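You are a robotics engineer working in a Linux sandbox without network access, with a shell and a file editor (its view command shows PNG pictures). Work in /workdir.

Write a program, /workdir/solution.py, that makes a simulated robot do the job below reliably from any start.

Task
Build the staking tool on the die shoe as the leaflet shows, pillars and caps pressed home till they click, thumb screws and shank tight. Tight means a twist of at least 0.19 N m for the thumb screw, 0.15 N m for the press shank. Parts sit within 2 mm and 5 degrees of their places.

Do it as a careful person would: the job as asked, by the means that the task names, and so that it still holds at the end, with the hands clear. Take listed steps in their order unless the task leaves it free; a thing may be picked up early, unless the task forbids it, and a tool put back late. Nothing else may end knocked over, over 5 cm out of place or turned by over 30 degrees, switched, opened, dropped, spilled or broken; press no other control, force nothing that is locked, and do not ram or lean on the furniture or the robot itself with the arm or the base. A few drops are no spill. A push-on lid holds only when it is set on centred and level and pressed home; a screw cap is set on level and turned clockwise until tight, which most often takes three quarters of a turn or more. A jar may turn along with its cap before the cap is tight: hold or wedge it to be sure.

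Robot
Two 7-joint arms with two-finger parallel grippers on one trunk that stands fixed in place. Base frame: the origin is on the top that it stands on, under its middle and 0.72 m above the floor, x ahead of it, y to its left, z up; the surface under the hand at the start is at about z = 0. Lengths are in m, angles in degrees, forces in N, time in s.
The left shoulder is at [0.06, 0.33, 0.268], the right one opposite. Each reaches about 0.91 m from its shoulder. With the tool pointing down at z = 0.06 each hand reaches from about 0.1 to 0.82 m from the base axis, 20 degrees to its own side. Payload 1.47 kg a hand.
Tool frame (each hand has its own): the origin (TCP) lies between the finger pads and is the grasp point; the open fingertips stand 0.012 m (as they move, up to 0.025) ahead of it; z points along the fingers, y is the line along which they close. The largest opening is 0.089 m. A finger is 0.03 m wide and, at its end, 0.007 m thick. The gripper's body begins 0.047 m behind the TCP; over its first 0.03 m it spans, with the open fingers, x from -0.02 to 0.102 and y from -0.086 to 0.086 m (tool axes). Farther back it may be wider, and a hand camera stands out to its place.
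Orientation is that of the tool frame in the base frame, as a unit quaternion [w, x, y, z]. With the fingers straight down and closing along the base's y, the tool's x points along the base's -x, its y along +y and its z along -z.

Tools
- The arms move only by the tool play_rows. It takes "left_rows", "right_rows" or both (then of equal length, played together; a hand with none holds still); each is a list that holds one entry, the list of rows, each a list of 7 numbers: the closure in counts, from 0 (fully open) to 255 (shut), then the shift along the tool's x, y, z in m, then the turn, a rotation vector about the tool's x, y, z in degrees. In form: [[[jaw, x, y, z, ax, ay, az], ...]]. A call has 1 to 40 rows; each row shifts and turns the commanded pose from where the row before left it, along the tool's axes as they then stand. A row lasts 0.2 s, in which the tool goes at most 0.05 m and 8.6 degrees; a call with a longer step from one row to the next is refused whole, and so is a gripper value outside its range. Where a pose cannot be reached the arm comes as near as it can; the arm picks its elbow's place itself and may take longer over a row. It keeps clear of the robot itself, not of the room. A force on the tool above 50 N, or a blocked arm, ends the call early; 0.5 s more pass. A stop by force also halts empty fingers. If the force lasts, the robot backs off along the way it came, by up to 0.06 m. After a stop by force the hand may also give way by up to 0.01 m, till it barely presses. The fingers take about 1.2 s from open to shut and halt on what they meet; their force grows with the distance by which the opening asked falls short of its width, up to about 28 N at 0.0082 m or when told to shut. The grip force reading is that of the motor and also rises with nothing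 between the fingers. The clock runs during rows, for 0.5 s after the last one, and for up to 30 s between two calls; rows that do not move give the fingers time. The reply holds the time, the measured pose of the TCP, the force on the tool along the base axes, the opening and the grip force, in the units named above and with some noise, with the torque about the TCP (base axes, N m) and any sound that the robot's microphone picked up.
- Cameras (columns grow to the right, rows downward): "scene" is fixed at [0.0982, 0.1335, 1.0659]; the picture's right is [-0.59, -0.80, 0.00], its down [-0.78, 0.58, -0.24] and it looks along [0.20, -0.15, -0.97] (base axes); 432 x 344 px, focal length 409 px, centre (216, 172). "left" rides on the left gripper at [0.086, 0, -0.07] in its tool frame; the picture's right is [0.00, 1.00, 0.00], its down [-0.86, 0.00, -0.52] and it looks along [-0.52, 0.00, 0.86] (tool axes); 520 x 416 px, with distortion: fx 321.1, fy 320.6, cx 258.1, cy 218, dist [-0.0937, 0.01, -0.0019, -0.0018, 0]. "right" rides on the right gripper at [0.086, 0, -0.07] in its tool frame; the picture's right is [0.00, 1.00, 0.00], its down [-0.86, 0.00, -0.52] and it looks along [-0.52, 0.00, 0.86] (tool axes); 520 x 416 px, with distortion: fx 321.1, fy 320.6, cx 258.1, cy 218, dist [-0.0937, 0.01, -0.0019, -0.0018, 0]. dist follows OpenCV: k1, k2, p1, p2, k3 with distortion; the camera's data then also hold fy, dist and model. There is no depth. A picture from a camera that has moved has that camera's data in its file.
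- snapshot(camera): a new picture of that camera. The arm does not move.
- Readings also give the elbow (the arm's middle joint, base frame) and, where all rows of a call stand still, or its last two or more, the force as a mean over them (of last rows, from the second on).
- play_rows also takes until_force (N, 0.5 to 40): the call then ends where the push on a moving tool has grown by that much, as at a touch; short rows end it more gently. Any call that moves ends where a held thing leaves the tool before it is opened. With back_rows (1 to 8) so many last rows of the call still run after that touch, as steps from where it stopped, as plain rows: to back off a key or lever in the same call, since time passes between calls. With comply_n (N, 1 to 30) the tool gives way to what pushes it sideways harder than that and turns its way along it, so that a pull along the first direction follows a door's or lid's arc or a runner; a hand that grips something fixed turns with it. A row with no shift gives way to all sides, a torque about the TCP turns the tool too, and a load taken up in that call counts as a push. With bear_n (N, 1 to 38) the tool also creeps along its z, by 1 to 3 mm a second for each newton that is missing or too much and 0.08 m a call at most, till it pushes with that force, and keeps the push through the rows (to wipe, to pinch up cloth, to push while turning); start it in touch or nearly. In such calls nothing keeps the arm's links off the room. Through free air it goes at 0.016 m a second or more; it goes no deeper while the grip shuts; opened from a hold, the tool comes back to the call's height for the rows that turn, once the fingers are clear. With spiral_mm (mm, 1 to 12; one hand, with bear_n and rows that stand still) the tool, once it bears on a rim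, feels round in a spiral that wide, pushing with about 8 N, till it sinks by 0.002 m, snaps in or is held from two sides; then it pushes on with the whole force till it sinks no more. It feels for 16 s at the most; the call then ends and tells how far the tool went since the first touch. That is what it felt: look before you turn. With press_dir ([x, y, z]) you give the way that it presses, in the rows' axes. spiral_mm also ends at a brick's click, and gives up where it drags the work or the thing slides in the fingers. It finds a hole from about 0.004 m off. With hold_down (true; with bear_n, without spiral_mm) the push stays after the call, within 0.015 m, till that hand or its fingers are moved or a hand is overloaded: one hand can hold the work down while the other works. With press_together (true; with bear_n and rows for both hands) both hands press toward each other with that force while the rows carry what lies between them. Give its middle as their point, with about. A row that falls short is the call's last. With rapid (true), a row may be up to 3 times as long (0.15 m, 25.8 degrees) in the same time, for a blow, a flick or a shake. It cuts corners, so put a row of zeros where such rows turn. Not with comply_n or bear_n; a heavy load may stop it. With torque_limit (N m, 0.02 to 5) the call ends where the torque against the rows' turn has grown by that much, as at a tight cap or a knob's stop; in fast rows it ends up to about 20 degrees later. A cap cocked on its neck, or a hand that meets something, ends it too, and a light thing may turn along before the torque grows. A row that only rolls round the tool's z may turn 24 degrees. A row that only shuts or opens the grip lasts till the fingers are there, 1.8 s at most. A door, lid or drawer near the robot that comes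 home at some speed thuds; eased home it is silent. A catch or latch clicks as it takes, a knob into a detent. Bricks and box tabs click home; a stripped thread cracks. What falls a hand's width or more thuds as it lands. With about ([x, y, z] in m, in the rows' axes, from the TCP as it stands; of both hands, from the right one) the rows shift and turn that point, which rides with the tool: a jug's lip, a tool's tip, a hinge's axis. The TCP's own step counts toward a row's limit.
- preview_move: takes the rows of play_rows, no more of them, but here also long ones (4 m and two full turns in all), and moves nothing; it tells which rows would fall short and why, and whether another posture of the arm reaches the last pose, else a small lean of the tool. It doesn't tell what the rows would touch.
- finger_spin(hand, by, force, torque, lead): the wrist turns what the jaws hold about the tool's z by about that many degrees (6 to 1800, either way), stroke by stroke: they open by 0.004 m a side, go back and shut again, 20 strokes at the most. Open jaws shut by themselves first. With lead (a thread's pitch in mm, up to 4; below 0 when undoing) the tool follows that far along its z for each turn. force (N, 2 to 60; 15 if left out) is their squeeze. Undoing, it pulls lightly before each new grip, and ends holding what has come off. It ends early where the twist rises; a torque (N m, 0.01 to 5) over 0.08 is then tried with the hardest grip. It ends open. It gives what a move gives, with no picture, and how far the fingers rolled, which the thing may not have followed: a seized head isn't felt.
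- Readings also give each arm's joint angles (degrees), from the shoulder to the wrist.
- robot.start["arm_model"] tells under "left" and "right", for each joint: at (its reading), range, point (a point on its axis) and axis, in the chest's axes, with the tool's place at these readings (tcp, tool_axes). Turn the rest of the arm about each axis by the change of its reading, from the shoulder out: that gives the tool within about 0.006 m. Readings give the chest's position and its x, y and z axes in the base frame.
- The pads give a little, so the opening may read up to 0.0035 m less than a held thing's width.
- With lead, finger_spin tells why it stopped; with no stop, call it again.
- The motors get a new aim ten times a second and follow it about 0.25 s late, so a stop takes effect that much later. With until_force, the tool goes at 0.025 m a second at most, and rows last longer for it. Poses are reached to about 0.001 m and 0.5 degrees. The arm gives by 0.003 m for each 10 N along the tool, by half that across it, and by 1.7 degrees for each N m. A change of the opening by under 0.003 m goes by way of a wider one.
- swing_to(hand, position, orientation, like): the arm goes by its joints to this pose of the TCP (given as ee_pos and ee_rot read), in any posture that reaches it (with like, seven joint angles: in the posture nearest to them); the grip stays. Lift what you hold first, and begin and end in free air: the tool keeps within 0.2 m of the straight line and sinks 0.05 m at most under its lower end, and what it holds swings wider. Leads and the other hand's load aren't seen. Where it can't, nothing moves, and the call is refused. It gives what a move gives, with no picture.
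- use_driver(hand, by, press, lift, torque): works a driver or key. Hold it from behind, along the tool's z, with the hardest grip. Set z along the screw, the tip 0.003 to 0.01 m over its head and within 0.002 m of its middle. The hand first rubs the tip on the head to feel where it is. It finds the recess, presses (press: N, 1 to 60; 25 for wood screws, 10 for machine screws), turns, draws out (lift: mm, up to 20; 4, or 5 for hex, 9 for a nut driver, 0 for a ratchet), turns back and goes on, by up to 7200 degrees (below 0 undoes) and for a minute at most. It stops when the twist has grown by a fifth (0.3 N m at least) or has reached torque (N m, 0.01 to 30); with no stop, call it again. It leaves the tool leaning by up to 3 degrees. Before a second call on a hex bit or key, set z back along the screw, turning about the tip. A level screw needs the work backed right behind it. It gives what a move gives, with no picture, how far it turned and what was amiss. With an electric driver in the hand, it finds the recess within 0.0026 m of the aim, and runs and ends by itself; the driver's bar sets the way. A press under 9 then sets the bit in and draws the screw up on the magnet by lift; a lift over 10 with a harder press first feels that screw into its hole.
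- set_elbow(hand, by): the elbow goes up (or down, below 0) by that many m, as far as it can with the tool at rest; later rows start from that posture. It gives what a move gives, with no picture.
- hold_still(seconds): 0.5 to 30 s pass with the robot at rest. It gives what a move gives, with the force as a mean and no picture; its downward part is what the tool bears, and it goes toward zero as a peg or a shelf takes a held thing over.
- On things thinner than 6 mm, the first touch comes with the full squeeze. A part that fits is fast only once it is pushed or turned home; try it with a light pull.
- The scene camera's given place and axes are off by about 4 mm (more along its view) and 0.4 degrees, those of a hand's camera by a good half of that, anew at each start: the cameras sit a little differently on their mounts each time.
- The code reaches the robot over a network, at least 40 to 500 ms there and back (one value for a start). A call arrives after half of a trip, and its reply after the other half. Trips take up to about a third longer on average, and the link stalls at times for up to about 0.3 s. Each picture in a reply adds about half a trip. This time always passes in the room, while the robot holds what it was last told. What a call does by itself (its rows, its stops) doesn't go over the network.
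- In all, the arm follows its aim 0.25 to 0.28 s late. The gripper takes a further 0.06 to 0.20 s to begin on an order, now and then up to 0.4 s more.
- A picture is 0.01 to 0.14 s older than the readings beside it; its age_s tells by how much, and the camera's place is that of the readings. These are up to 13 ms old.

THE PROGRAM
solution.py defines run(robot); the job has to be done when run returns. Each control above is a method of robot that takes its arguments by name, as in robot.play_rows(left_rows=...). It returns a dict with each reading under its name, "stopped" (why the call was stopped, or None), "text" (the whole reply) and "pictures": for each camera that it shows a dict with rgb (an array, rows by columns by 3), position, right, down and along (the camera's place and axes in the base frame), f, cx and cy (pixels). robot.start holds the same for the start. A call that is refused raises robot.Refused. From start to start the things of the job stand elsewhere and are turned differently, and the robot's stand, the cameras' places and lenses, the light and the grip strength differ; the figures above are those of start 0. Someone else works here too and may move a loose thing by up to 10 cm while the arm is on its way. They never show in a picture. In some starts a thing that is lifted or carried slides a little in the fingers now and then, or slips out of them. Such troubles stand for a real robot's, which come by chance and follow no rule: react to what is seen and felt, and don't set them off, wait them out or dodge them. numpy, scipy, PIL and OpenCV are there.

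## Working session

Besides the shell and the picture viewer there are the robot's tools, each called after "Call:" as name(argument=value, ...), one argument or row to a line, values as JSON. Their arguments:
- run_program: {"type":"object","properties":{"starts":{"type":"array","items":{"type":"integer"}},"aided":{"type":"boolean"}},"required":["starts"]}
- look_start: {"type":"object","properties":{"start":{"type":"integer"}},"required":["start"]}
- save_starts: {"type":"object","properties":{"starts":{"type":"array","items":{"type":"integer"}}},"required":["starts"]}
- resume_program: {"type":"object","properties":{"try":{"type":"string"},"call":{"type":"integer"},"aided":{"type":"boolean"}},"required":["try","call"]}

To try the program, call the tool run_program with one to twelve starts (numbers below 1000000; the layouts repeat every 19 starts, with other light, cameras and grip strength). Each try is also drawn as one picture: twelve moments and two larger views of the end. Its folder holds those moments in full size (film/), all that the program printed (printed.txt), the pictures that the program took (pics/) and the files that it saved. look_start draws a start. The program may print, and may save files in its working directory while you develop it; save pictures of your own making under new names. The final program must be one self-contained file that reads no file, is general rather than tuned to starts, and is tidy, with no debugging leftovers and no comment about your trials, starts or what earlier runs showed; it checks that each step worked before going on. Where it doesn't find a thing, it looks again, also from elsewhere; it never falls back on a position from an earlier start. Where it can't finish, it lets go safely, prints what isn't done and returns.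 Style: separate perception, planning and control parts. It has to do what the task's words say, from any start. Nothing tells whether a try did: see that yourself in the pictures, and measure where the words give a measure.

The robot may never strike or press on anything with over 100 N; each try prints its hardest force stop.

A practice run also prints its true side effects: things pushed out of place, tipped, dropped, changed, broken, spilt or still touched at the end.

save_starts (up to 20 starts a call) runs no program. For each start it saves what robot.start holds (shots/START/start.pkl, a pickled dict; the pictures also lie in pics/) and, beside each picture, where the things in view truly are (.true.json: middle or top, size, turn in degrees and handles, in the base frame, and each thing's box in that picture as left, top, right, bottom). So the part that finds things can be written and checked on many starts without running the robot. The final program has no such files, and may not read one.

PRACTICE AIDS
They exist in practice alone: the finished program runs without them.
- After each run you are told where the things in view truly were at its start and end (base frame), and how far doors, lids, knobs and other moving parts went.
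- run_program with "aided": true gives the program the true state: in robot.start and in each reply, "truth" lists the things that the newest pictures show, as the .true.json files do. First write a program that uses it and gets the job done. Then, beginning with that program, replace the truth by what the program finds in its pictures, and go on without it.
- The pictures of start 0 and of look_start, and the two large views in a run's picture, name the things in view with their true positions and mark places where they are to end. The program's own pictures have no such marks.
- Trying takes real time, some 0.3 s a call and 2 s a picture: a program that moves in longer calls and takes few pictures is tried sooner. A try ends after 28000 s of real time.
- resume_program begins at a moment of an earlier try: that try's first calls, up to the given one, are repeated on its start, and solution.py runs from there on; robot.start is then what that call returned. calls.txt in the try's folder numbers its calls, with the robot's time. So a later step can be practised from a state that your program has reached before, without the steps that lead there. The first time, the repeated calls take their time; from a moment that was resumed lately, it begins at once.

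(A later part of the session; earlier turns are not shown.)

```bash
cd /workdir && cat dev/src/00_head.py dev/src/20_vision.py
```

```text
"""Builds the staking tool on the die shoe.

Perception fits models of the parts to the pictures of the two hand cameras. Planning picks
grasps, views and paths that keep the arms clear. Control carries them out under force guards.
The job runs through the leaflet's steps and checks each before the next.

Poses are 4x4 matrices in the base frame. Lengths are in metres and angles in degrees, but the
catalogue of shapes is written in millimetres.
"""
import contextlib
import functools
import itertools
import time
from collections import Counter, namedtuple
from dataclasses import dataclass

import cv2
import numpy as np
from scipy.spatial import ConvexHull, cKDTree
from scipy.spatial.transform import Rotation

cv2.setNumThreads(1)

# ==================================================================================================
# Geometry
# ==================================================================================================

MM = 0.001
X, Y, Z = np.eye(3)


def unit(vectors):
    return vectors / np.maximum(np.linalg.norm(vectors, axis=-1, keepdims=True), 1e-12)


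def pose(rotation=np.eye(3), position=np.zeros(3)):
    """The pose, or stack of poses, with this rotation and position."""
    rotation, position = np.asarray(rotation), np.asarray(position)
    result = np.zeros(np.broadcast_shapes(rotation.shape[:-2], position.shape[:-1]) + (4, 4))
    result[..., :3, :3], result[..., :3, 3], result[..., 3, 3] = rotation, position, 1
    return result


def turn(axis, degrees):
    return pose(Rotation.from_rotvec(np.multiply.outer(degrees, axis), degrees=True).as_matrix())


def shift(vector):
    return pose(position=vector)


def inverse(frame):
    return pose(frame[:3, :3].T, -frame[:3, :3].T @ frame[:3, 3])


def transform(frames, points):
    return points @ np.swapaxes(frames[..., :3, :3], -1, -2) + frames[..., None, :3, 3]


def origin(frames):
    return frames[..., :3, 3]


def nudge(frames, twists):
    """Shifts frames by twists[:3] and turns them about their origins by twists[3:] (radians)."""
    turns = Rotation.from_rotvec(twists[..., 3:].reshape(-1, 3)).as_matrix()
    turns = turns.reshape(twists.shape[:-1] + (3, 3))
    return pose(turns @ frames[..., :3, :3], origin(frames) + twists[..., :3])


def twist_between(start, end):
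    """The twist that nudges one frame onto another."""
    rotation = Rotation.from_matrix(end[:3, :3] @ start[:3, :3].T)
    return np.r_[origin(end) - origin(start), rotation.as_rotvec()]


def angle_between(a, b):
    return np.degrees(np.arccos(np.clip(unit(a) @ unit(b), -1, 1)))


def around(point, reach):
    """The square region of the table about a point, as its low and high corner."""
    return np.array([point[:2] - reach, point[:2] + reach])


def midpoints(length, spacing):
    """Evenly spread fractions of a length, about this far apart."""
    count = max(1, round(length / spacing))
    return (np.arange(count) + 0.5) / count


def box_corners(xs, ys, zs):
    return np.array(list(itertools.product(xs, ys, zs)), float)


def ring(radius, height, count=14):
    angles = np.linspace(0, 2 * np.pi, count, endpoint=False)
    return np.c_[radius * np.cos(angles), radius * np.sin(angles), np.full(count, height)]


# ==================================================================================================
# Perception: cameras and pictures
# ==================================================================================================

WIDTH, HEIGHT, FOCAL = 572, 464, 320.0
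PRINCIPAL = np.array([WIDTH - 1, HEIGHT - 1]) / 2
MAT_COLOUR = np.array([49.0, 100.0, 79.0])

# Ranges of red/green, blue/green and green relative to the mat, in a picture balanced on the mat.
COLOUR_RANGES = {
    MAT: [((0.38, 0.64), (0.74, 0.86), (0.45, 1.5))],
    BLACK: [((0.85, 1.08), (0.92, 1.10), (0.05, 0.88)), ((0.45, 1.0), (0.75, 1.05), (0.05, 0.34))],
    STEEL: [((0.86, 1.05), (0.91, 1.04), (0.80, 4.0))],
    GOLD: [((0.68, 1.36), (0.14, 0.55), (0.40, 4.0))],
    YELLOW: [((1.05, 1.30), (0.12, 0.38), (0.75, 4.0))],
    RED: [((1.40, 3.60), (0.68, 1.02), (0.12, 1.6))],
    BLUE: [((0.30, 0.85), (1.25, 2.80), (0.08, 1.5))],
    WOOD: [((0.97, 1.16), (0.67, 0.81), (0.45, 3.0))],
    PAPER: [((0.95, 1.08), (0.88, 1.03), (1.10, 4.0))],
}
COLOUR_RANGES[FLAT_STEEL] = COLOUR_RANGES[STEEL]
DARK_FLOOR = 6.0
COLOUR_LOW, COLOUR_STEP, COLOUR_BINS = np.array([-1.4, -2.0, -2.6]), np.array([0.04, 0.04, 0.2]), (72, 76, 21)


def colour_table():
    """For each named colour and each colour code: how well they agree, from 0 to 1."""
    codes = np.indices(COLOUR_BINS).reshape(3, -1).T
    values = COLOUR_LOW + (codes + 0.5) * COLOUR_STEP

    def within(ranges):
        low, high = np.log(ranges).T
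        beyond = np.maximum(0, np.maximum(low - values, values - high)) / [0.08, 0.06, 0.22]
        return np.exp(-0.5 * (beyond ** 2).sum(axis=1))

    table = [np.max([within(ranges) for ranges in COLOUR_RANGES[colour]], axis=0) for colour in range(MOTLEY)]
    return np.array(table + [1 - table[MAT], 0 * table[MAT]], np.float32)


AGREEMENT = colour_table()


class Camera:
    """A hand camera: its lens, its colour balance, the error of its mount and that of its arm."""

    def __init__(self, picture):
        lens = np.array([[picture["f"], 0, picture["cx"]], [0, picture["fy"], picture["cy"]], [0, 0, 1]])
        ideal = np.array([[FOCAL, 0, PRINCIPAL[0]], [0, FOCAL, PRINCIPAL[1]], [0, 0, 1]])
        self.maps = cv2.initUndistortRectifyMap(lens, np.array(picture["dist"]), None, ideal,
                                                (WIDTH, HEIGHT), cv2.CV_32FC1)
        rows, columns = picture["rgb"].shape[:2]
        u, v = (part[::2, ::2] for part in self.maps)
        self.blind = (u < 3) | (u > columns - 4) | (v < 3) | (v > rows - 4)
        self.mount, self.bias = np.eye(4), np.zeros(3)
        self.mat_colours = []

    def balance(self, rgb):
        """Gains that bring the mat, as this camera has seen it so far, to its standard colour."""
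        pixels = rgb[::4, ::4].reshape(-1, 3).astype(float)
        red, green, blue = pixels.T
        mat = pixels[(green > 30) & (red < 0.72 * green) & (blue < 0.98 * green) & (blue > 0.55 * green)]
        if len(mat) > 0.1 * len(pixels):
            self.mat_colours.append(np.median(mat, axis=0))
        return MAT_COLOUR / np.median(self.mat_colours or [MAT_COLOUR], axis=0)


class View:
    """One picture, with maps of its colours and edges and a drawing of what is known to be in it."""

    RAYS = np.dstack([(np.indices((HEIGHT, WIDTH))[::-1, ::2, ::2].transpose(1, 2, 0) + 0.5 - PRINCIPAL) / FOCAL,
                      np.ones((HEIGHT // 2, WIDTH // 2))]).astype(np.float32)

    def __init__(self, picture, camera, robot_solids):
        self.camera, self.robot_solids = camera, robot_solids
        axes = np.column_stack([picture["right"], picture["down"], picture["along"]])
        self.nominal = pose(Rotation.from_matrix(axes).as_matrix(), picture["position"])
        self.image = cv2.remap(picture["rgb"], *camera.maps, cv2.INTER_CUBIC, borderMode=cv2.BORDER_REPLICATE)
        self.gains = camera.balance(picture["rgb"]).astype(np.float32)
        balanced = cv2.GaussianBlur(np.minimum(self.image * self.gains, 255 * self.gains.min()), (0, 0), 0.7)
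        self.codes = self._colour_codes(balanced)
        self.edges = self._edge_map(balanced)
        contrast = cv2.morphologyEx(np.log(balanced[..., 1] + DARK_FLOOR), cv2.MORPH_GRADIENT, np.ones((5, 5)))
        self.rough = contrast[::2, ::2] > 0.25
        self.depth = self.expected = None

    @staticmethod
    def _colour_codes(balanced):
        red, green, blue = cv2.split(np.log(balanced + DARK_FLOOR))
        mat = np.log(MAT_COLOUR + DARK_FLOOR)
        values = (red - green, blue - green, green - mat[1])
        bins = [np.clip((value - low) / step, 0, count - 1).astype(np.int32)
                for value, low, step, count in zip(values, COLOUR_LOW, COLOUR_STEP, COLOUR_BINS)]
        return np.ravel_multi_index(bins, COLOUR_BINS).astype(np.int32)

    @staticmethod
    def _edge_map(balanced):
        """Thin edges of like strength, as cosine and sine of twice the angle of their normals."""
        tones = cv2.GaussianBlur(np.sqrt(balanced + DARK_FLOOR), (0, 0), 0.6)
        dx, dy = (cv2.Sobel(tones, cv2.CV_32F, *order, scale=1 / 8) for order in ((1, 0), (0, 1)))
        channels = np.ones((1, 3), np.float32)
        cosine, sine = cv2.transform(dx * dx - dy * dy, channels), cv2.transform(2 * dx * dy, channels)
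        power = cv2.magnitude(cosine, sine)
        scale = 127 / (cv2.dilate(power, np.ones((5, 5), np.uint8)) + 0.03)
        return cv2.merge([cosine * scale, sine * scale]).astype(np.int8)

    @property
    def frame(self):
        return shift(self.camera.bias) @ self.nominal @ self.camera.mount

    @staticmethod
    def pixels(points):
        """Where points given in the camera's frame appear."""
        return FOCAL * points[..., :2] / np.maximum(points[..., 2:], 0.01) + PRINCIPAL

    def project(self, points):
        local = transform(inverse(self.frame), points)
        return self.pixels(local), local[..., 2]

    def look_up(self, points, tolerance):
        """Pixel indices of points in the camera's frame, and whether nothing known hides them."""
        spots = self.pixels(points) + 0.5
        columns = np.clip(spots[..., 0], 0, WIDTH - 1).astype(np.intp)
        rows = np.clip(spots[..., 1], 0, HEIGHT - 1).astype(np.intp)
        coarse = (rows >> 1) * (WIDTH // 2) + (columns >> 1)
        free = (points[..., 2] < self.depth.take(coarse) + tolerance) & (points[..., 2] > 0.03)
        return rows * WIDTH + columns, coarse, free

    def draw(self, things):
        """Draws the robot and these things afresh as what the picture is expected to show.

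        Flat steel is even in tone, so it explains nothing where the picture is rough.
        """
        self.depth = np.full(self.camera.blind.shape, 9, np.float32)
        self.expected = np.full(self.camera.blind.shape, MAT, np.uint8)
        for solid in self.robot_solids:
            self._draw_solid(solid, np.eye(4))
        self.depth = cv2.erode(self.depth, np.ones((3, 3), np.uint8))
        self.expected[self.depth < 9] = MOTLEY
        self.depth[self.camera.blind] = -1
        self.depth[[0, -1]] = self.depth[:, [0, -1]] = -1
        for thing in things:
            self.add(thing)
        even = cv2.erode(np.uint8(self.expected == FLAT_STEEL), np.ones((5, 5))) > 0
        self.expected[even & self.rough] = UNKNOWN

    def add(self, thing):
        for solid in thing.shape.solids:
            self._draw_solid(solid, thing.frame)

    def _draw_solid(self, solid, frame):
        placed = inverse(self.frame) @ frame
        corners = transform(placed, solid.corners)
        if corners[:, 2].max() < 0.02:
            return
        spots = np.clip(self.pixels(corners) / 2, 0, [WIDTH // 2, HEIGHT // 2])
        (left, top), (right, bottom) = spots.min(axis=0).astype(int), np.ceil(spots.max(axis=0)).astype(int)
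        if left == right or top == bottom:
            return
        window = np.s_[top:bottom + 1, left:right + 1]
        normals = solid.planes[:, :3] @ placed[:3, :3].T
        gaps = (normals @ origin(placed) - solid.planes[:, 3]).astype(np.float32)
        slopes = np.tensordot(normals.astype(np.float32), self.RAYS[window], (1, 2))
        crossings = gaps[:, None, None] / np.where(slopes == 0, np.float32(1e-9), slopes)
        enter = np.where(slopes < 0, crossings, -9).max(axis=0)
        leave = np.where(slopes >= 0, crossings, 9).min(axis=0)
        hit = (enter > 0.02) & (enter < leave) & (enter < self.depth[window])
        self.depth[window][hit], self.expected[window][hit] = enter[hit], solid.colour

    def unexplained(self, colour):
        """Half-size map of how much better a colour suits each pixel than what is expected there."""
        codes = self.codes[::2, ::2]
        return (AGREEMENT[colour].take(codes) - AGREEMENT[self.expected, codes]) * (self.depth > 0)


class Grid:
    """Square cells over a region of the table, which is given by its low and high corner."""

    def __init__(self, region, cell):
        self.low, self.cell = np.array(region[0]), cell
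        self.size = tuple(int(length / cell) + 1 for length in np.subtract(region[1], region[0]))

    def points(self, cells, height):
        return np.c_[self.low + cells * self.cell, np.full(len(cells), height)]

    def gather(self, views, maps, height):
        """The sum of the views' half-size maps over each cell at a height, and how many see it."""
        total, number = np.zeros((2, *self.size), np.float32)
        rows, columns = (np.arange(count, dtype=np.float32) for count in self.size)
        lens = np.array([[FOCAL / 2, 0, PRINCIPAL[0] / 2], [0, FOCAL / 2, PRINCIPAL[1] / 2], [0, 0, 1]])
        cells = np.array([[0, self.cell, self.low[0]], [self.cell, 0, self.low[1]], [0, 0, height], [0, 0, 1]])
        for view, values in zip(views, maps):
            plane = (lens @ inverse(view.frame)[:3] @ cells).astype(np.float32)
            shown, limit = (cv2.warpPerspective(image, plane, self.size[::-1], flags=cv2.WARP_INVERSE_MAP)
                            for image in (values, view.depth))
            depth = np.add.outer(plane[2, 1] * rows + plane[2, 2], plane[2, 0] * columns)
            seen = (depth > 0.03) & (depth < limit + 4 * MM)
            total += shown * seen
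            number += seen
        return total, number


# ==================================================================================================
# Perception: fitting shapes to pictures
# ==================================================================================================

Fit = namedtuple("Fit", "frame merit quality")

ON_SURFACE = np.diag([1.0, 1, 0, 0, 0, 1])
UP_AND_DOWN = np.diag([0.2, 0.2, 1, 0, 0, 0])
ANY_WAY = np.eye(6)
UNDER_HAND = 0.18
COMPASS = ring(1, 0, 12)[:, :2].astype(np.float32)


def evidence(shape, frames, views):
    """How much the views speak for the shape at each frame, and how much of it they could see.

    Colours count where they differ from what would be seen without it, edges where they run as its
    own do. Steel that mirrors the table or the hand has no colour of its own. A full view counts about 1.
    """
    support, cover = np.zeros((2, len(frames)))
    for view in views:
        spots, depths = view.project(origin(frames))
        margin = FOCAL * shape.radius / np.maximum(depths, 0.01)
        near = (np.abs(spots - PRINCIPAL) < PRINCIPAL + margin[:, None]).all(axis=1) & (depths > 0)
        if not near.any():
            continue
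        camera = inverse(view.frame)
        spun, skin_seen, edges_seen = shape.face(frames[near], origin(view.frame))
        placed = (camera @ spun).astype(np.float32)
        rotations = np.swapaxes(placed[:, :3, :3], 1, 2)
        cues = [_skin_evidence(shape, view, placed, rotations, skin_seen, camera[:3, 2])]
        if shape.outlined:
            cues.append(_edge_evidence(shape, view, placed, rotations, edges_seen))
            support[near] -= _overflow(shape, view, placed)
        for gain, weight in cues:
            support[near] += (gain * weight).sum(axis=1) / len(cues)
            cover[near] += weight.sum(axis=1) / len(cues)
    return support, cover


def _skin_evidence(shape, view, placed, rotations, seen, up):
    skin = shape.skin
    points = transform(placed, skin.points.astype(np.float32))
    normals = skin.normals.astype(np.float32) @ rotations
    toward = -points / np.sqrt(np.einsum("nmk,nmk->nm", points, points))[..., None]
    facing = np.einsum("nmk,nmk->nm", normals, toward)
    mirrors_table = 2 * facing * (normals @ up) - toward @ up < 0.2
    mirroring = np.isin(skin.colours, (STEEL, FLAT_STEEL)) & (mirrors_table | (points[..., 2] < UNDER_HAND))
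    fine, coarse, free = view.look_up(points, 2 * MM)
    codes = view.codes.take(fine)
    own, other = AGREEMENT[skin.colours, codes], AGREEMENT[view.expected.take(coarse), codes]
    weight = np.maximum(facing, 0) * (seen & free & ~mirroring) * (skin.areas / shape.mean_area)
    return own * (2 - other) - 1, weight


def _overflow(shape, view, placed):
    """The share of the shape's outline beyond which one of its colours goes on unexplained."""
    corners = transform(placed, shape.corners.astype(np.float32))
    rim = np.take_along_axis(corners, (view.pixels(corners) @ COMPASS.T).argmax(axis=1)[..., None], axis=1)
    rim[..., :2] += COMPASS * (1 * MM + 3.5 * rim[..., 2:] / FOCAL)
    sides = np.roll(rim, -1, axis=1) - rim
    fine, coarse, free = view.look_up(rim + np.multiply.outer([0.125, 0.375, 0.625, 0.875], sides), 2 * MM)
    codes, expected = view.codes.take(fine), view.expected.take(coarse)
    own = np.max([AGREEMENT[colour].take(codes) for colour in shape.colours], axis=0)
    strange = np.maximum(own - AGREEMENT[expected, codes], 0) * (free & (expected != UNKNOWN))
    lengths = np.linalg.norm(sides[..., :2], axis=2)
    return (strange.mean(axis=0) * lengths).sum(axis=1) / lengths.sum(axis=1)


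def _edge_samples(shape, placed, rotations):
    """The edge samples in the camera's frame, and their spans across the line of sight."""
    points = transform(placed, shape.edges.points.astype(np.float32))
    spans = shape.edges.spans.astype(np.float32) @ rotations
    return points, spans[..., :2] - points[..., :2] * (spans[..., 2:] / np.maximum(points[..., 2:], 0.01))


def _edge_evidence(shape, view, placed, rotations, seen):
    points, spans = _edge_samples(shape, placed, rotations)
    fine, _, free = view.look_up(points, 2 * MM)
    du, dv = spans[..., 0], spans[..., 1]
    length = np.hypot(du, dv) + 1e-9
    edges = view.edges.reshape(-1, 2).take(fine, axis=0)
    match = (edges[..., 0] * (dv * dv - du * du) - edges[..., 1] * (2 * du * dv)) / (127 * length * length)
    return 2 * np.maximum(match, 0) - 0.35, length * (seen & free) / (6 * np.sqrt(shape.mean_area))


def climb(shape, frames, views, freedom, reach, rng, tries=14):
    """Improves each frame by random steps that shrink from the given reach to a millimetre."""
    lever = np.repeat([1, 1.2 / shape.radius], 3)
    support = evidence(shape, frames, views)[0]
    for size in np.geomspace(reach, 1 * MM, np.linalg.matrix_rank(freedom) + 1):
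        steps = rng.normal(size=(len(frames), tries, 6)) * rng.uniform(size=(len(frames), tries, 6)) ** 1.5
        trials = nudge(frames[:, None], (steps @ freedom.T) * lever * 1.3 * size)
        scores = evidence(shape, trials.reshape(-1, 4, 4), views)[0].reshape(len(frames), tries)
        best = np.arange(len(frames)), scores.argmax(axis=1)
        frames = np.where((scores[best] > support)[:, None, None], trials[best], frames)
        support = np.maximum(scores[best], support)
    return frames


def edge_equations(shape, frame, view, reach, tolerance=2 * MM):
    """Matches the shape's edges with the picture's, up to reach pixels off.

    Returns weighted linear equations for a nudge of the shape and for a change of the camera's mount
    and bias, and the misses in pixels that they are to make good.
    """
    camera = view.frame
    spun, _, seen = shape.face(frame[None], origin(camera))
    placed = inverse(camera) @ spun
    points, spans = (array[0] for array in _edge_samples(shape, placed, np.swapaxes(placed[:, :3, :3], 1, 2)))
    keep = seen[0] & view.look_up(points, tolerance)[2]
    points, spans = points[keep], spans[keep]
    if not len(points):
        return np.zeros((0, 6)), np.zeros((0, 9)), np.zeros(0)
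    normals = unit(spans[:, ::-1] * [-1, 1])
    offsets = np.arange(-reach - 1.5, reach + 1.6, 0.5)
    spots = (view.pixels(points)[:, None] + offsets[:, None] * normals[:, None]).astype(np.float32)
    along = (normals[:, None, ::-1] * [-1, 1]).astype(np.float32)
    lines = sum(cv2.remap(view.image, spots + step * along, None, cv2.INTER_CUBIC) * view.gains for step in (-1, 0, 1))
    slopes = np.linalg.norm(lines[:, 4:] + lines[:, 3:-1] - lines[:, 1:-3] - lines[:, :-4], axis=2) / 9
    before, middle, after = slopes[:, :-2], slopes[:, 1:-1], slopes[:, 2:]
    offsets = offsets[3:-3]
    appeal = np.sqrt(middle) * ((middle >= before) & (middle > after)) / (1 + (1.5 * offsets / reach) ** 2)
    best = np.arange(len(points)), appeal.argmax(axis=1)
    bend = np.minimum(before[best] - 2 * middle[best] + after[best], -1e-6)
    misses = offsets[best[1]] + np.clip(0.25 * (before[best] - after[best]) / bend, -0.25, 0.25)
    extent = FOCAL * np.linalg.norm(spans, axis=1) / points[:, 2]
    weights = (appeal[best] > 0) * middle[best] ** 2 / (middle[best] ** 2 + 16) * np.minimum(extent / 8, 1)
    weights = np.sqrt(weights) / (1 + (2.5 * misses / reach) ** 2)
    pulls = FOCAL * np.c_[normals, -(normals * points[:, :2]).sum(axis=1) / points[:, 2]] / points[:, 2:]
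    turns = np.cross(points - origin(placed[0]), pulls)
    for_shape = np.c_[pulls @ camera[:3, :3].T, turns @ camera[:3, :3].T]
    for_camera = -np.c_[pulls, np.cross(points, pulls), for_shape[:, :3]]
    return for_shape * weights[:, None], for_camera * weights[:, None], misses * weights


def scaled(freedom, shape, distance):
    """The twists by which a shape moves about this far in each way that it is free to."""
    return freedom * np.repeat([distance, distance / shape.radius], 3)[:, None]


def refine(shape, frame, views, freedom, doubt=3 * MM, moved=np.zeros(6)):
    """Settles a frame that is nearly right, or is so once moved by so many doubts, on the edges in the views."""
    spread = scaled(freedom, shape, doubt)
    for reach in (4, 3, 2, 2, 1.5):
        equations = [edge_equations(shape, nudge(frame, spread @ moved), view, reach) for view in views]
        slopes = np.vstack([equation[0] for equation in equations]) @ spread
        misses = np.concatenate([equation[2] for equation in equations])
        moved = moved + np.linalg.solve(slopes.T @ slopes + np.eye(6), slopes.T @ misses - moved)
    return rate(shape, nudge(frame, spread @ moved), views)


def rate(shape, frame, views):
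    support, cover = (value[0] for value in evidence(shape, frame[None], views))
    return Fit(frame, support - 0.15 * cover, support / (cover + 0.1))


def sweep(shape, rest, lift, grid, plan):
    """For each cell of the grid, the best frame of the shape resting there, and a rough score.

    The score sets what is seen of the shape from above against the margin around it.
    plan(colour, layer) gives the unexplained colour of each cell, so many cells above the table.
    """
    laid = shift(Z * (lift + shape.depth_below(rest))) @ rest
    spun, seen, _ = shape.face(laid[None], Z)
    points, upward = transform(spun[0], shape.skin.points), shape.skin.normals @ spun[0, 2, :3]
    top = seen[0] & (upward > 0.45) & (shape.skin.colours != MAT)
    points, weights = points[top], (upward * shape.skin.areas)[top]
    layers = np.c_[shape.skin.colours[top], np.round((points[:, 2].max() - points[:, 2]) / (4 * grid.cell))]
    outline = transform(laid, shape.corners)[:, :2]
    rim = outline[(outline @ COMPASS.T).argmax(axis=0)] + COMPASS * (2 * MM + grid.cell)
    sides = np.roll(rim, -1, axis=0) - rim
    margin = (rim + np.multiply.outer(midpoints(6, 1), sides)).reshape(-1, 2)
    lengths = np.tile(np.linalg.norm(sides, axis=1), 6)
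    beside = layers[cKDTree(points[:, :2]).query(margin)[1]]
    lengths *= 1.3 * shape.outlined / lengths.sum()
    terms = []
    for layer in np.unique(layers, axis=0):
        inside, outside = (layers == layer).all(axis=1), (beside == layer).all(axis=1)
        if weights[inside].sum() > 0.05 * weights.sum():
            terms.append((plan(int(layer[0]), round(points[inside, 2].mean() / grid.cell)),
                          np.vstack([points[inside, :2], margin[outside]]),
                          np.r_[weights[inside] / weights.sum(), -lengths[outside]]))
    yaws = shape.yaws(rest)
    half = int(np.linalg.norm(margin, axis=1).max() / grid.cell) + 2
    scores = np.zeros((len(yaws), *grid.size), np.float32)
    for (score, spin), (colours, spots, shares) in itertools.product(zip(scores, turn(Z, yaws)), terms):
        kernel = np.zeros((2 * half + 1, 2 * half + 1), np.float32)
        np.add.at(kernel, tuple(np.round(spots @ spin[:2, :2].T / grid.cell).astype(int).T + half), shares)
        score += cv2.filter2D(colours, -1, kernel, borderType=cv2.BORDER_CONSTANT)
    best = scores.max(axis=0)
    peaks = np.nonzero((best > 0.05) & (best == cv2.dilate(best, np.ones((5, 5), np.uint8))))
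    return shift(grid.points(np.transpose(peaks), 0)) @ turn(Z, yaws[scores[:, *peaks].argmax(axis=0)]) @ laid, best[peaks]


def distinct(shape, frames, support, count):
    """The best supported frames that are not much alike."""
    marks = transform(frames, np.array([Z if isinstance(shape, Turned) else X + Y, np.zeros(3)]) * shape.radius)
    chosen, left = [], support > 0
    while left.any() and len(chosen) < count:
        chosen.append(np.where(left, support, -np.inf).argmax())
        left &= np.linalg.norm(marks - marks[chosen[-1]], axis=2).max(axis=1) > 0.6 * shape.radius
    return frames[chosen]


def search(shape, views, surfaces, count, rng, possible=lambda part: True):
    """Possible fits of the shape to what is unexplained on some surfaces, (region, height) each. Best first."""
    cell = np.clip(shape.radius / 14, 2 * MM, 8 * MM)
    maps = {colour: [view.unexplained(colour) for view in views] for colour in shape.colours}
    found = []
    for region, lift in surfaces:
        grid = Grid(region, cell)

        @functools.cache
        def plan(colour, layer):
            total, number = grid.gather(views, maps[colour], layer * cell)
            return np.maximum(total / (number + 0.3), 0)

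        found += [sweep(shape, rest, lift, grid, plan) for rest in shape.rests]
    frames = distinct(shape, *map(np.concatenate, zip(*found)), 20 + 10 * count)
    for keep, reach, tries in ((4 + 3 * count, 2 * cell, 14), (2 + 2 * count, 2 * cell, 40), (2 + count, cell, 40)):
        frames = np.array([frame for frame in frames if possible(Thing(shape, frame))])
        if len(frames):
            frames = distinct(shape, frames, 9 + evidence(shape, frames, views)[0], keep)
            frames = climb(shape, frames, views, ON_SURFACE, reach, rng, tries)
    return sorted((refine(shape, frame, views, ON_SURFACE) for frame in frames), key=lambda fit: -fit.merit)


def calibrate(things, views, rng):
    """Adjusts the cameras' errors and the places of things on the table until all edges agree."""
    cameras = list(dict.fromkeys(view.camera for view in views))
    first = 9 * len(cameras)
    stiffness = np.tile(np.repeat([3 * MM, np.radians(0.3), 0.5 * MM], 3), len(cameras)) ** -2
    sightings = [(view, entry) for view, entry in itertools.product(views, enumerate(things))
                 if evidence(entry[1].shape, entry[1].frame[None], [view])[1] > 0.3]
    for leap, reach in ((6 * MM, 4), (3 * MM, 3), (0, 3), (0, 3), (0, 2), (0, 2), (0, 1.5), (0, 1.5)):
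        errors = np.concatenate([np.r_[twist_between(np.eye(4), camera.mount), camera.bias] for camera in cameras])
        normal = np.diag(np.r_[stiffness, np.ones(3 * len(things))])
        wanted = np.r_[-stiffness * errors, np.zeros(3 * len(things))]
        for view, (number, thing) in sightings:
            frame = climb(thing.shape, thing.frame[None], [view], ON_SURFACE, leap, rng, 30)[0] if leap else thing.frame
            for_shape, for_camera, misses = edge_equations(thing.shape, frame, view, reach)
            misses = misses + for_shape @ twist_between(thing.frame, frame)
            slopes = np.c_[for_camera, for_shape[:, [0, 1, 5]]]
            unknowns = np.r_[9 * cameras.index(view.camera) + np.arange(9), first + 3 * number + np.arange(3)]
            normal[np.ix_(unknowns, unknowns)] += slopes.T @ slopes
            wanted[unknowns] += slopes.T @ misses
        steps = np.linalg.solve(normal, wanted)
        for camera, step in zip(cameras, steps[:first].reshape(-1, 9)):
            camera.mount, camera.bias = camera.mount @ nudge(np.eye(4), step[:6]), camera.bias + step[6:]
        for thing, (dx, dy, spin) in zip(things, steps[first:].reshape(-1, 3)):
            thing.frame = nudge(thing.frame, np.array([dx, dy, 0, 0, 0, spin]))
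```

```bash
cd /workdir && cat dev/src/50_job.py
```

```text
# ==================================================================================================
# The job
# ==================================================================================================

@dataclass(frozen=True)
class Step:
    """A part's place in the tool, in millimetres along the shoe and above the table.

    foot is where its lower end comes to rest and entry where that first meets its hole or pin. deck is
    the surface around it, and leeway how far above its place it may be let go. touch is the force
    with which to feel for the entry. A threaded part is then screwed down by travel.
    """
    shape: Shape
    offset: float
    foot: float
    entry: float
    deck: float
    leeway: float = 0
    touch: float = 5
    clicks: bool = False
    lead: float = 0
    travel: float = 0


def both(shape, offset, **place):
    return [Step(shape, side * offset, **place) for side in (-1, 1)]


LOWER_STEPS = [*both(DOWEL, 23, foot=4, entry=20, deck=20, leeway=8),
               Step(ANVIL, 0, foot=20, entry=34, deck=20, leeway=3),
               *both(POST, 47, foot=4, entry=20, deck=20, leeway=8),
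               *both(PILLAR, 72, foot=4, entry=20, deck=20, leeway=6, clicks=True),
               *both(SPRING, 72, foot=20, entry=96, deck=20, leeway=40),
               Step(PLATE, 0, foot=68, entry=96, deck=62),
               *both(PUNCH, 7, foot=44, entry=80, deck=80, leeway=20, touch=2.5),
               Step(BACKING, 0, foot=80, entry=88, deck=80)]
SCREW_STEPS = both(SCREW, 33, foot=79.4, entry=96, deck=96, leeway=6, touch=3.5, lead=1, travel=4.4)
SHANK_STEP = Step(SHANK, 0, foot=96.3, entry=96.3, deck=96, lead=1.5, travel=7.3)
CAP_STEPS = both(CAP, 72, foot=87, entry=96, deck=80, leeway=2, clicks=True)

PARTS = {BACKING: 1, PLATE: 1, SPRING: 2, ANVIL: 1, SCREW: 2, POST: 2, CAP: 2, PILLAR: 2, SHANK: 1, PUNCH: 2, DOWEL: 2}
PECKS = np.vstack([np.zeros(3), ring(1.3 * MM, 0, 6), ring(2.6 * MM, 0, 10)])
TIGHTENING_TORQUE = 0.3
CLICK_FORCE, PULL = 38, 10
TOLERANCE = 1.7 * MM


class Unfinished(Exception):
    """The job cannot go on."""


class Workcell:
    """The two arms over the table, of which one works while the other is parked."""

    def __init__(self, robot):
        self.link = Link(robot)
        self.scene = Scene(self.link.keep_alive)
        self.arms = {side: Arm(self.link, side) for side in ("left", "right")}
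        self.planner = Planner({side: arm.chain for side, arm in self.arms.items()}, self.scene)
        self.trunk = column_solids(arm.chain.shoulder for arm in self.arms.values()) + MAST_SOLIDS
        self.arm = self.arms["left"]

    def postures(self, *sides):
        return {side: self.arms[side].posture for side in sides or self.arms}

    def park(self, arm):
        park = self.planner.parks[arm.side]
        if np.linalg.norm(origin(arm.frame) - origin(park.frame)) > 0.08:
            self._cross(arm, park, None)

    def travel(self, reach, load=None):
        """Brings an arm to the clear air over a pose, and makes it the working one."""
        self.arm = self.arms[reach.side]
        for arm in self.arms.values():
            if arm is not self.arm:
                self.park(arm)
        self._cross(self.arm, reach, load)

    def descend(self, reach):
        """Brings the empty hand to a pose from above, feeling its way. Returns the arm."""
        self.travel(reach)
        if self.arm.move(reach.frame, 5 * MM, until_force=5) and self.arm.aim[2, 3] > reach.frame[2, 3] + 2 * MM:
            self.planner.failed.append(reach)
            raise Mishap("the hand met something on its way down")
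        return self.arm

    def _cross(self, arm, reach, load):
        start = Reach(0, arm.side, arm.aim, arm.posture, arm.opening)
        route = self.planner.route(start, reach, load) or self.planner.escape(start, reach, load)
        try:
            if not route:
                raise Mishap("there is no clear way")
            if route[0].frame[2, 3] > arm.aim[2, 3] + 2 * MM:
                arm.move(route[0].frame)
            if not load and reach.opening < arm.opening:
                arm.set_opening(reach.opening)
            for stop in route[1:]:
                arm.swing(stop)
            if not load:
                arm.set_opening(reach.opening)
            if route[-1].frame[2, 3] > reach.frame[2, 3] + 2 * MM and not arm.can_move(reach.frame):
                raise Mishap("the pose is out of reach")
        except Dropped:
            raise
        except Mishap:
            self.planner.failed.append(reach)
            raise

    def snapshot(self):
        picture = self.link.call("snapshot", camera=self.arm.side)["pictures"][self.arm.side]
        return View(picture, self.arm.camera, self.trunk + [solid for arm in self.arms.values() for solid in arm.solids()])

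    def look(self, point, distance, tilt, count=1, sides=()):
        """Up to count views of a point, from different directions."""
        views = []
        for _ in range(count + 3):
            reach = self.planner.view(point, distance, tilt, self.postures(*sides), [origin(view.frame) for view in views])
            if reach is None:
                break
            try:
                self.travel(reach)
            except Mishap as mishap:
                print(f"No view from there: {mishap}")
                continue
            views.append(self.snapshot())
            if len(views) == count:
                break
        if not views:
            raise Mishap("no camera gets a view of it")
        return views

    def scan(self, xs, ys, distance, tilt=0, jitter=0):
        """Views of a grid of points on the table, each by the arm on its side."""
        views = []
        for number, y in enumerate(sorted(ys, reverse=self.arm.side == "left")):
            for x in xs[::(-1) ** number]:
                point = np.array([x, y, 0]) + jitter * self.scene.rng.uniform(-1, 1, 3) * [1, 1, 0]
                for leaflet in self.scene.all_of(LEAFLET):
                    low, high = leaflet.bounds()
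                    if low[1] < point[1] < high[1]:
                        point[0] = min(point[0], low[0] - 0.05)
                with contextlib.suppress(Mishap):
                    views += self.look(point, distance, tilt, sides=["left" if y > 0 else "right"])
        return views


class Job:
    """Finds the parts and builds them into the tool, step by step."""

    def __init__(self, robot):
        self.cell = Workcell(robot)
        self.scene, self.planner = self.cell.scene, self.cell.planner
        self.fitted, self.visits = {}, Counter()
        self.load = None
        self.tasks = ([(self.fit, step) for step in LOWER_STEPS + SCREW_STEPS]
                      + [(self.fasten, step) for step in SCREW_STEPS[::-1]]
                      + [(self.fit, SHANK_STEP), (self.fasten, SHANK_STEP)]
                      + [(self.fit, step) for step in CAP_STEPS])

    def run(self):
        try:
            self.explore()
            self.clear_shoe()
            while self.tasks:
                task, step = self.tasks[0]
                task(step)
                print(f"Done: {task.__name__} the {step.shape.name}")
                self.tasks.pop(0)
        except (Unfinished, Mishap) as reason:
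            print(f"Stopped: {reason}. Not done: "
                  + ", ".join(f"{task.__name__} the {step.shape.name}" for task, step in self.tasks))
        self.withdraw()

    def persist(self, attempt, subject, tries):
        """Repeats an attempt at a step or a part, recovering from its mishaps. Returns whether it worked in the end."""
        for _ in range(tries):
            try:
                if attempt(subject):
                    return True
            except Mishap as mishap:
                self.recover(mishap, subject.shape)
        return False

    # ---------------------------------------------------------------------------------------------- finding

    def explore(self):
        """Finds the fixtures from high up, calibrates the cameras on them and takes stock of the parts."""
        for jitter in (0, 0.06, 0.1):
            self.scene.fixtures = []
            self.scene.find_fixtures(self.cell.scan([0.4], (0.68, 0.36, 0.08, -0.08, -0.42), 0.52, jitter=jitter))
            if self.scene.all_of(SHOE) and self.scene.all_of(LEAFLET):
                break
        else:
            raise Unfinished("the die shoe and the leaflet aren't both in sight")
        views = []
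        for side in sorted(self.cell.arms, key=lambda side: side != self.cell.arm.side):
            outward = 1 if side == "left" else -1
            views += self.cell.scan((0.17, 0.36, 0.55), outward * np.array([0.11, 0.33, 0.55]), 0.33)
            with contextlib.suppress(Mishap):
                views += self.cell.look(self.scene.all_of(SHOE)[0].position, 0.23, 30, count=3, sides=[side])
        self.scene.take_stock(views, {BACKING: 1, PLATE: 1}, TABLE)
        self.scene.calibrate(views)
        self.scene.take_stock(views, PARTS, TABLE)
        self.scene.update_clutter(views)

    def search(self, shape, near=None):
        """Looks for the missing parts of a shape about a point, or else all over the table."""
        if near is None:
            views = self.cell.scan((0.15, 0.35, 0.55), np.linspace(-0.55, 0.55, 6), 0.3, tilt=15, jitter=0.05)
        else:
            views = self.cell.look(near * [1, 1, 0], 0.3, 25, count=3)
        self.scene.review(views)
        self.scene.take_stock(views, {shape: PARTS[shape]}, TABLE if near is None else around(near, 0.25))
        self.scene.update_clutter(views)

    def revisit(self, part):
        """Finds a loose part anew. Returns whether it was near enough to be seen well."""
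        try:
            views = self.cell.look(part.position, 0.22, 25, count=2)
        except Mishap:
            self.scene.loose.remove(part)
            raise
        moved = self.scene.relocate(part, views)
        if moved is None:
            self.search(part.shape, part.position)
            return False
        self.scene.update_clutter(views)
        self.visits[part] += moved < 0.04
        return moved < 0.04

    def locate(self, shape):
        """A loose part of this shape, just seen from close by. One that eludes the hand is taken for a mistake."""
        shoe, surveys = self.scene.all_of(SHOE)[0], 0
        for _ in range(12):
            known = [part for part in self.scene.loose if part.shape is shape]
            if not known:
                if surveys == 3:
                    break
                if surveys:
                    self.scene.phantoms.clear()
                self.search(shape)
                surveys += 1
                continue
            part = min(known, key=lambda part: self.visits[part] + np.linalg.norm(part.position - shoe.position))
            if self.visits[part] == 4:
                self.scene.dismiss(part)
            elif self.revisit(part):
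                return part
        raise Unfinished(f"no {shape.name} is to be found")

    # ---------------------------------------------------------------------------------------------- handling

    def pick(self, part, plan):
        """Takes a part up, and notes how it sits in the hand."""
        arm = self.cell.descend(plan.pick)
        part.frame = plan.pick.frame @ inverse(plan.grip.tool)
        fit = self.scene.track(part, self.cell.snapshot(), ON_SURFACE)
        seen = fit.frame if fit.quality > CONVINCING else part.frame
        if fit.merit < -0.3 or np.linalg.norm(origin(seen) - part.position) > 3.5 * MM:
            raise Mishap("it is no longer between the fingers")
        held = inverse(plan.grip.tool)
        held[[0, 2], 3] = (inverse(arm.frame) @ seen)[[0, 2], 3]
        arm.set_opening(0)
        if not plan.grip.width - 4 * MM < arm.opening < plan.grip.width + 3 * MM:
            self.planner.failed.append(plan.pick)
            raise Mishap("the fingers didn't close on it as expected")
        self.scene.loose.remove(part)
        self.load = Thing(part.shape, held)
        pull = part.shape.weight + PULL
        if arm.move(shift(0.02 * Z) @ arm.aim, 2 * MM, until_force=pull) and not arm.ease_up(0.02, pull):
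            self.load = None
            self.scene.loose.append(part)
            self.planner.failed.append(plan.pick)
            raise Mishap("it is stuck")

    def carry(self, place, goal, height):
        """Brings the load this high over a goal frame."""
        self.cell.travel(place, self.load)
        if self.cell.arm.move(shift(height * Z) @ goal @ inverse(self.load.frame), 5 * MM, until_force=6):
            raise Mishap("it met something on its way down")

    def sight(self, goal):
        """Looks how the load sits in the hand by now. Returns the tool's frame that puts it at a goal frame."""
        arm = self.cell.arm
        if not arm.holding:
            raise Dropped("the hand is empty")
        part = Thing(self.load.shape, arm.frame @ self.load.frame)
        fit = self.scene.track(part, self.cell.snapshot(), slip_freedom(self.load, arm.frame, arm.opening))
        self.load.frame = inverse(arm.frame) @ fit.frame
        return goal @ inverse(self.load.frame)

    def let_go(self, opening):
        """Opens the fingers and draws them up clear of the part."""
        arm, top = self.cell.arm, Thing(self.load.shape, self.cell.arm.aim @ self.load.frame).bounds()[1, 2]
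        arm.set_opening(opening)
        self.load = None
        arm.rise(top + 0.03 - lowest(arm.aim, hand_boxes(opening)[:1]))

    def set_down(self, place, goal):
        """Puts the load down on the mat."""
        shape = self.load.shape
        self.carry(place, goal, 12 * MM)
        tool = self.sight(goal)
        self.cell.arm.move(shift(5 * MM * Z) @ tool)
        self.cell.arm.move(shift(-5 * MM * Z) @ tool, 1 * MM, until_force=3)
        self.let_go(place.opening)
        self.scene.loose.append(Thing(shape, goal))

    def shove(self, part):
        """Pushes a part out into the open with the shut fingers. Returns whether there was a way to."""
        found = self.planner.shove(part, self.cell.postures())
        if found is None:
            return False
        reach, stroke = found
        arm = self.cell.descend(reach)
        self.planner.failed.append(reach)
        arm.push(shift(stroke) @ reach.frame, 3 + part.shape.weight, 1 * MM)
        part.frame = shift(origin(arm.aim) - origin(reach.frame)) @ part.frame
        arm.move(shift(-6 * MM * unit(stroke)) @ arm.aim)
        return True

    def move_aside(self, part, plan):
        self.pick(part, plan)
        self.set_down(plan.place, plan.place.frame @ inverse(plan.grip.tool))

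    def make_room(self, part):
        """Takes the nearest other part away from one that is hemmed in."""
        distances = {other: np.linalg.norm(other.position - part.position) for other in self.scene.loose if other is not part}
        for other in sorted(distances, key=distances.get):
            if distances[other] < 0.12 and other in self.scene.loose and self.revisit(other):
                if plan := self.planner.restaging(other, self.cell.arm.side):
                    return self.move_aside(other, plan)
        raise Mishap("there is no way to grip it or to push it")

    def restage(self, part, direct):
        """Works a part into the open if there is no direct transfer, or only an awkward one. Returns whether it did."""
        if direct and direct.pick.cost < AWKWARD:
            return False
        plan = self.planner.restaging(part, self.cell.arm.side)
        if direct and (plan is None or plan.pick.cost > direct.pick.cost - 2):
            plan = direct
        awkward = plan is None or plan.pick.cost > AWKWARD * (3 if self.visits[part] % 2 else 1)
        if awkward and self.shove(part):
            return True
        if plan is None:
            self.make_room(part)
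        elif plan is not direct:
            self.move_aside(part, plan)
        return plan is None or plan is not direct

    def insert(self, step, seat, place, drop):
        """Feels the load into its seat, down to the height for letting go. Returns how high it is then."""
        arm, entry = self.cell.arm, (step.entry - step.foot) * MM
        for peck in PECKS:
            home = shift(peck) @ self.sight(seat)
            if angle_between(home[:3, 2], place.frame[:3, 2]) > 15:
                break
            arm.move(shift((entry + 4 * MM) * Z) @ home)
            arm.push(shift((entry - 7 * MM) * Z) @ home, step.touch, step.touch / 5 * MM)
            if arm.aim[2, 3] - home[2, 3] < max(entry - 4 * MM, 2.5 * MM):
                arm.push(shift((drop if drop > MM else -5 * MM) * Z) @ home, 6, 2 * MM)
                return arm.aim[2, 3] - home[2, 3]
            arm.rise(7 * MM)
        raise Mishap("it doesn't go in")

    def press(self, part, force, slack=0):
        """Presses on a part with the fingertips. Returns whether it is at its height, or by the slack below."""
        opening = PILLAR.size[0] + 5.5 * MM if part.shape is SPRING else 0
        reach = self.planner.above(part, 0, opening, self.cell.postures())
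        if reach is None:
            raise Mishap("it is out of reach")
        self.cell.travel(reach)
        arm, deepest = self.cell.arm, shift(-(4 * MM + slack) * Z) @ reach.frame
        if arm.move(deepest, 3 * MM, until_force=4):
            arm.move(shift(-force / 3 * MM * Z) @ deepest, 1 * MM, until_force=force)
        height = arm.frame[2, 3] - reach.frame[2, 3]
        arm.rise(0.03)
        return -TOLERANCE - slack < height < TOLERANCE

    def turn_head(self, step, degrees):
        """Turns a threaded part by its head while that makes headway. Returns whether it met the torque."""
        opening = step.shape.size[0] + 13 * MM
        reach = self.planner.above(self.fitted[step], 11 * MM, opening, self.cell.postures())
        if reach is None:
            raise Mishap("it is out of reach")
        arm, tight = self.cell.descend(reach), False
        while not tight and abs(arm.frame[2, 3] - reach.frame[2, 3]) < (step.travel + 3) * MM:
            before = arm.frame[2, 3]
            tight = arm.spin(degrees, step.lead * MM, TIGHTENING_TORQUE)
            if abs(before - arm.frame[2, 3]) < 0.7 * step.lead * MM:
                break
        arm.set_opening(opening)
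        arm.rise(0.04)
        return tight

    def recover(self, mishap, shape):
        """Gets the hand free and clear after a mishap, and finds a part that it has lost."""
        for _ in range(3):
            print(f"Trouble with the {shape.name}: {mishap}")
            arm = self.cell.arm
            try:
                if self.load and arm.holding:
                    self.put_away()
                elif self.load:
                    lost, self.load = self.load, None
                    self.search(lost.shape, origin(arm.frame))
                elif arm.holding:
                    arm.set_opening(arm.opening + 6 * MM)
                return
            except Mishap as again:
                mishap = again
        if self.load:
            self.let_go(self.cell.arm.opening + 10 * MM)

    def put_away(self):
        """Puts the load down on the open mat, as upright as the present grip allows."""
        found = self.planner.put_down(self.load, self.cell.arm.side, origin(self.cell.arm.frame))
        if found is None:
            raise Mishap("there is no room to put it down")
        self.set_down(found, found.frame @ self.load.frame)

    def withdraw(self):
        for arm in self.cell.arms.values():
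            try:
                self.cell.park(arm)
            except Mishap as mishap:
                print(f"The {arm.side} arm stays where it is: {mishap}")

    # ---------------------------------------------------------------------------------------------- the steps

    def clear_shoe(self):
        """Moves the parts that lie close beside the shoe into the open, before the tool grows in the way."""
        outline = cKDTree(self.scene.all_of(SHOE)[0].cloud())
        for part in [part for part in self.scene.loose if outline.query(part.cloud())[0].min() < 14 * MM]:
            self.persist(self.bring_out, part, 5)
        self.visits.clear()

    def bring_out(self, part):
        """One attempt at moving a part into the open. Returns whether it has left its spot."""
        if part in self.scene.loose and self.revisit(part):
            self.restage(part, None)
        return part not in self.scene.loose

    def seat(self, step, host):
        frame = self.scene.all_of(host)[0].frame @ shift(step.offset * MM * X)
        frame[2, 3] = step.foot * MM + step.shape.size[2] / 2
        return frame

    def berth(self, step):
        yaws = ALL_AROUND if isinstance(step.shape, Turned) else (0, 180)
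        return Berth(self.seat(step, BACKING if step.lead else SHOE), yaws, step.deck * MM, step.leeway * MM,
                     axial=step is SHANK_STEP)

    def fit(self, step):
        """Brings a part to its place and makes sure that it sits there."""
        if not self.persist(self.bring, step, 16):
            raise Unfinished(f"the {step.shape.name} doesn't get to its place")

    def bring(self, step):
        """One attempt at fitting a part. Returns whether it sits in its place."""
        if step not in self.fitted:
            if step.lead:
                self.measure_backing()
            part, berth = self.locate(step.shape), self.berth(step)
            plan = self.planner.transfer(part, berth, self.cell.arm.side)
            if self.restage(part, plan):
                return False
            self.pick(part, plan)
            if self.mount(step, berth, plan):
                return True
        if self.press_home(step):
            return True
        self.scene.take_out(self.fitted.pop(step))
        return False

    def mount(self, step, berth, plan):
        """Puts the load in its place. Returns whether it was felt, heard and seen to arrive there."""
        arm, sounds = self.cell.arm, self.cell.link.sounds
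        sounds.clear()
        seat = shift(-plan.drop * Z) @ plan.place.frame @ inverse(plan.grip.tool)
        self.carry(plan.place, seat, (step.entry - step.foot + 12) * MM)
        height = self.insert(step, seat, plan.place, plan.drop)
        if step is SHANK_STEP:
            arm.spin(240, step.lead * MM, TIGHTENING_TORQUE)
        part = self.fitted[step] = Thing(step.shape, berth.frame)
        self.scene.built.append(part)
        self.let_go(plan.place.opening)
        seen = self.scene.settle(part, [self.cell.snapshot()], UP_AND_DOWN, 2 * MM)
        return (max(abs(height), abs(seen.frame[2, 3] - part.position[2])) < 1.5 * MM and seen.quality > CONVINCING
                and ("snap" in sounds or not step.clicks) and step.shape is not BACKING)

    def press_home(self, step):
        """Presses on a part in its place. Returns whether it sits right."""
        if not self.press(self.fitted[step], CLICK_FORCE if step.clicks else 10, step.travel * MM):
            return False
        return step.shape is not BACKING or self.measure_backing() < TOLERANCE

    def measure_backing(self):
        """Notes where the backing plate lies. Returns how far its holes are from the threads below."""
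        backing = self.scene.all_of(BACKING)[0]
        views = self.cell.look(backing.position, 0.17, 25, count=2)
        backing.frame = self.scene.settle(backing, views, ON_SURFACE, 2 * MM).frame
        return max(np.linalg.norm(origin(self.seat(step, BACKING) - self.seat(step, SHOE))) for step in SCREW_STEPS)

    def fasten(self, step):
        """Screws a threaded part down until it is tight. One that won't go down is undone and set in anew."""
        for _ in range(3):
            if self.persist(self.tighten, step, 2):
                return
            self.persist(lambda step: not self.turn_head(step, -1800), step, 2)
            self.scene.take_out(self.fitted.pop(step))
            self.fit(step)
        raise Unfinished(f"the {step.shape.name} doesn't get tight")

    def tighten(self, step):
        """Returns whether the part ends tight and all the way down."""
        part = self.fitted[step]
        part.frame = self.seat(step, SHOE if step.shape is SCREW else BACKING)
        if not self.turn_head(step, 1800):
            return False
        part.frame = shift(-step.travel * MM * Z) @ part.frame
        return self.press(part, 5)


def run(robot):
    Job(robot).run()
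```

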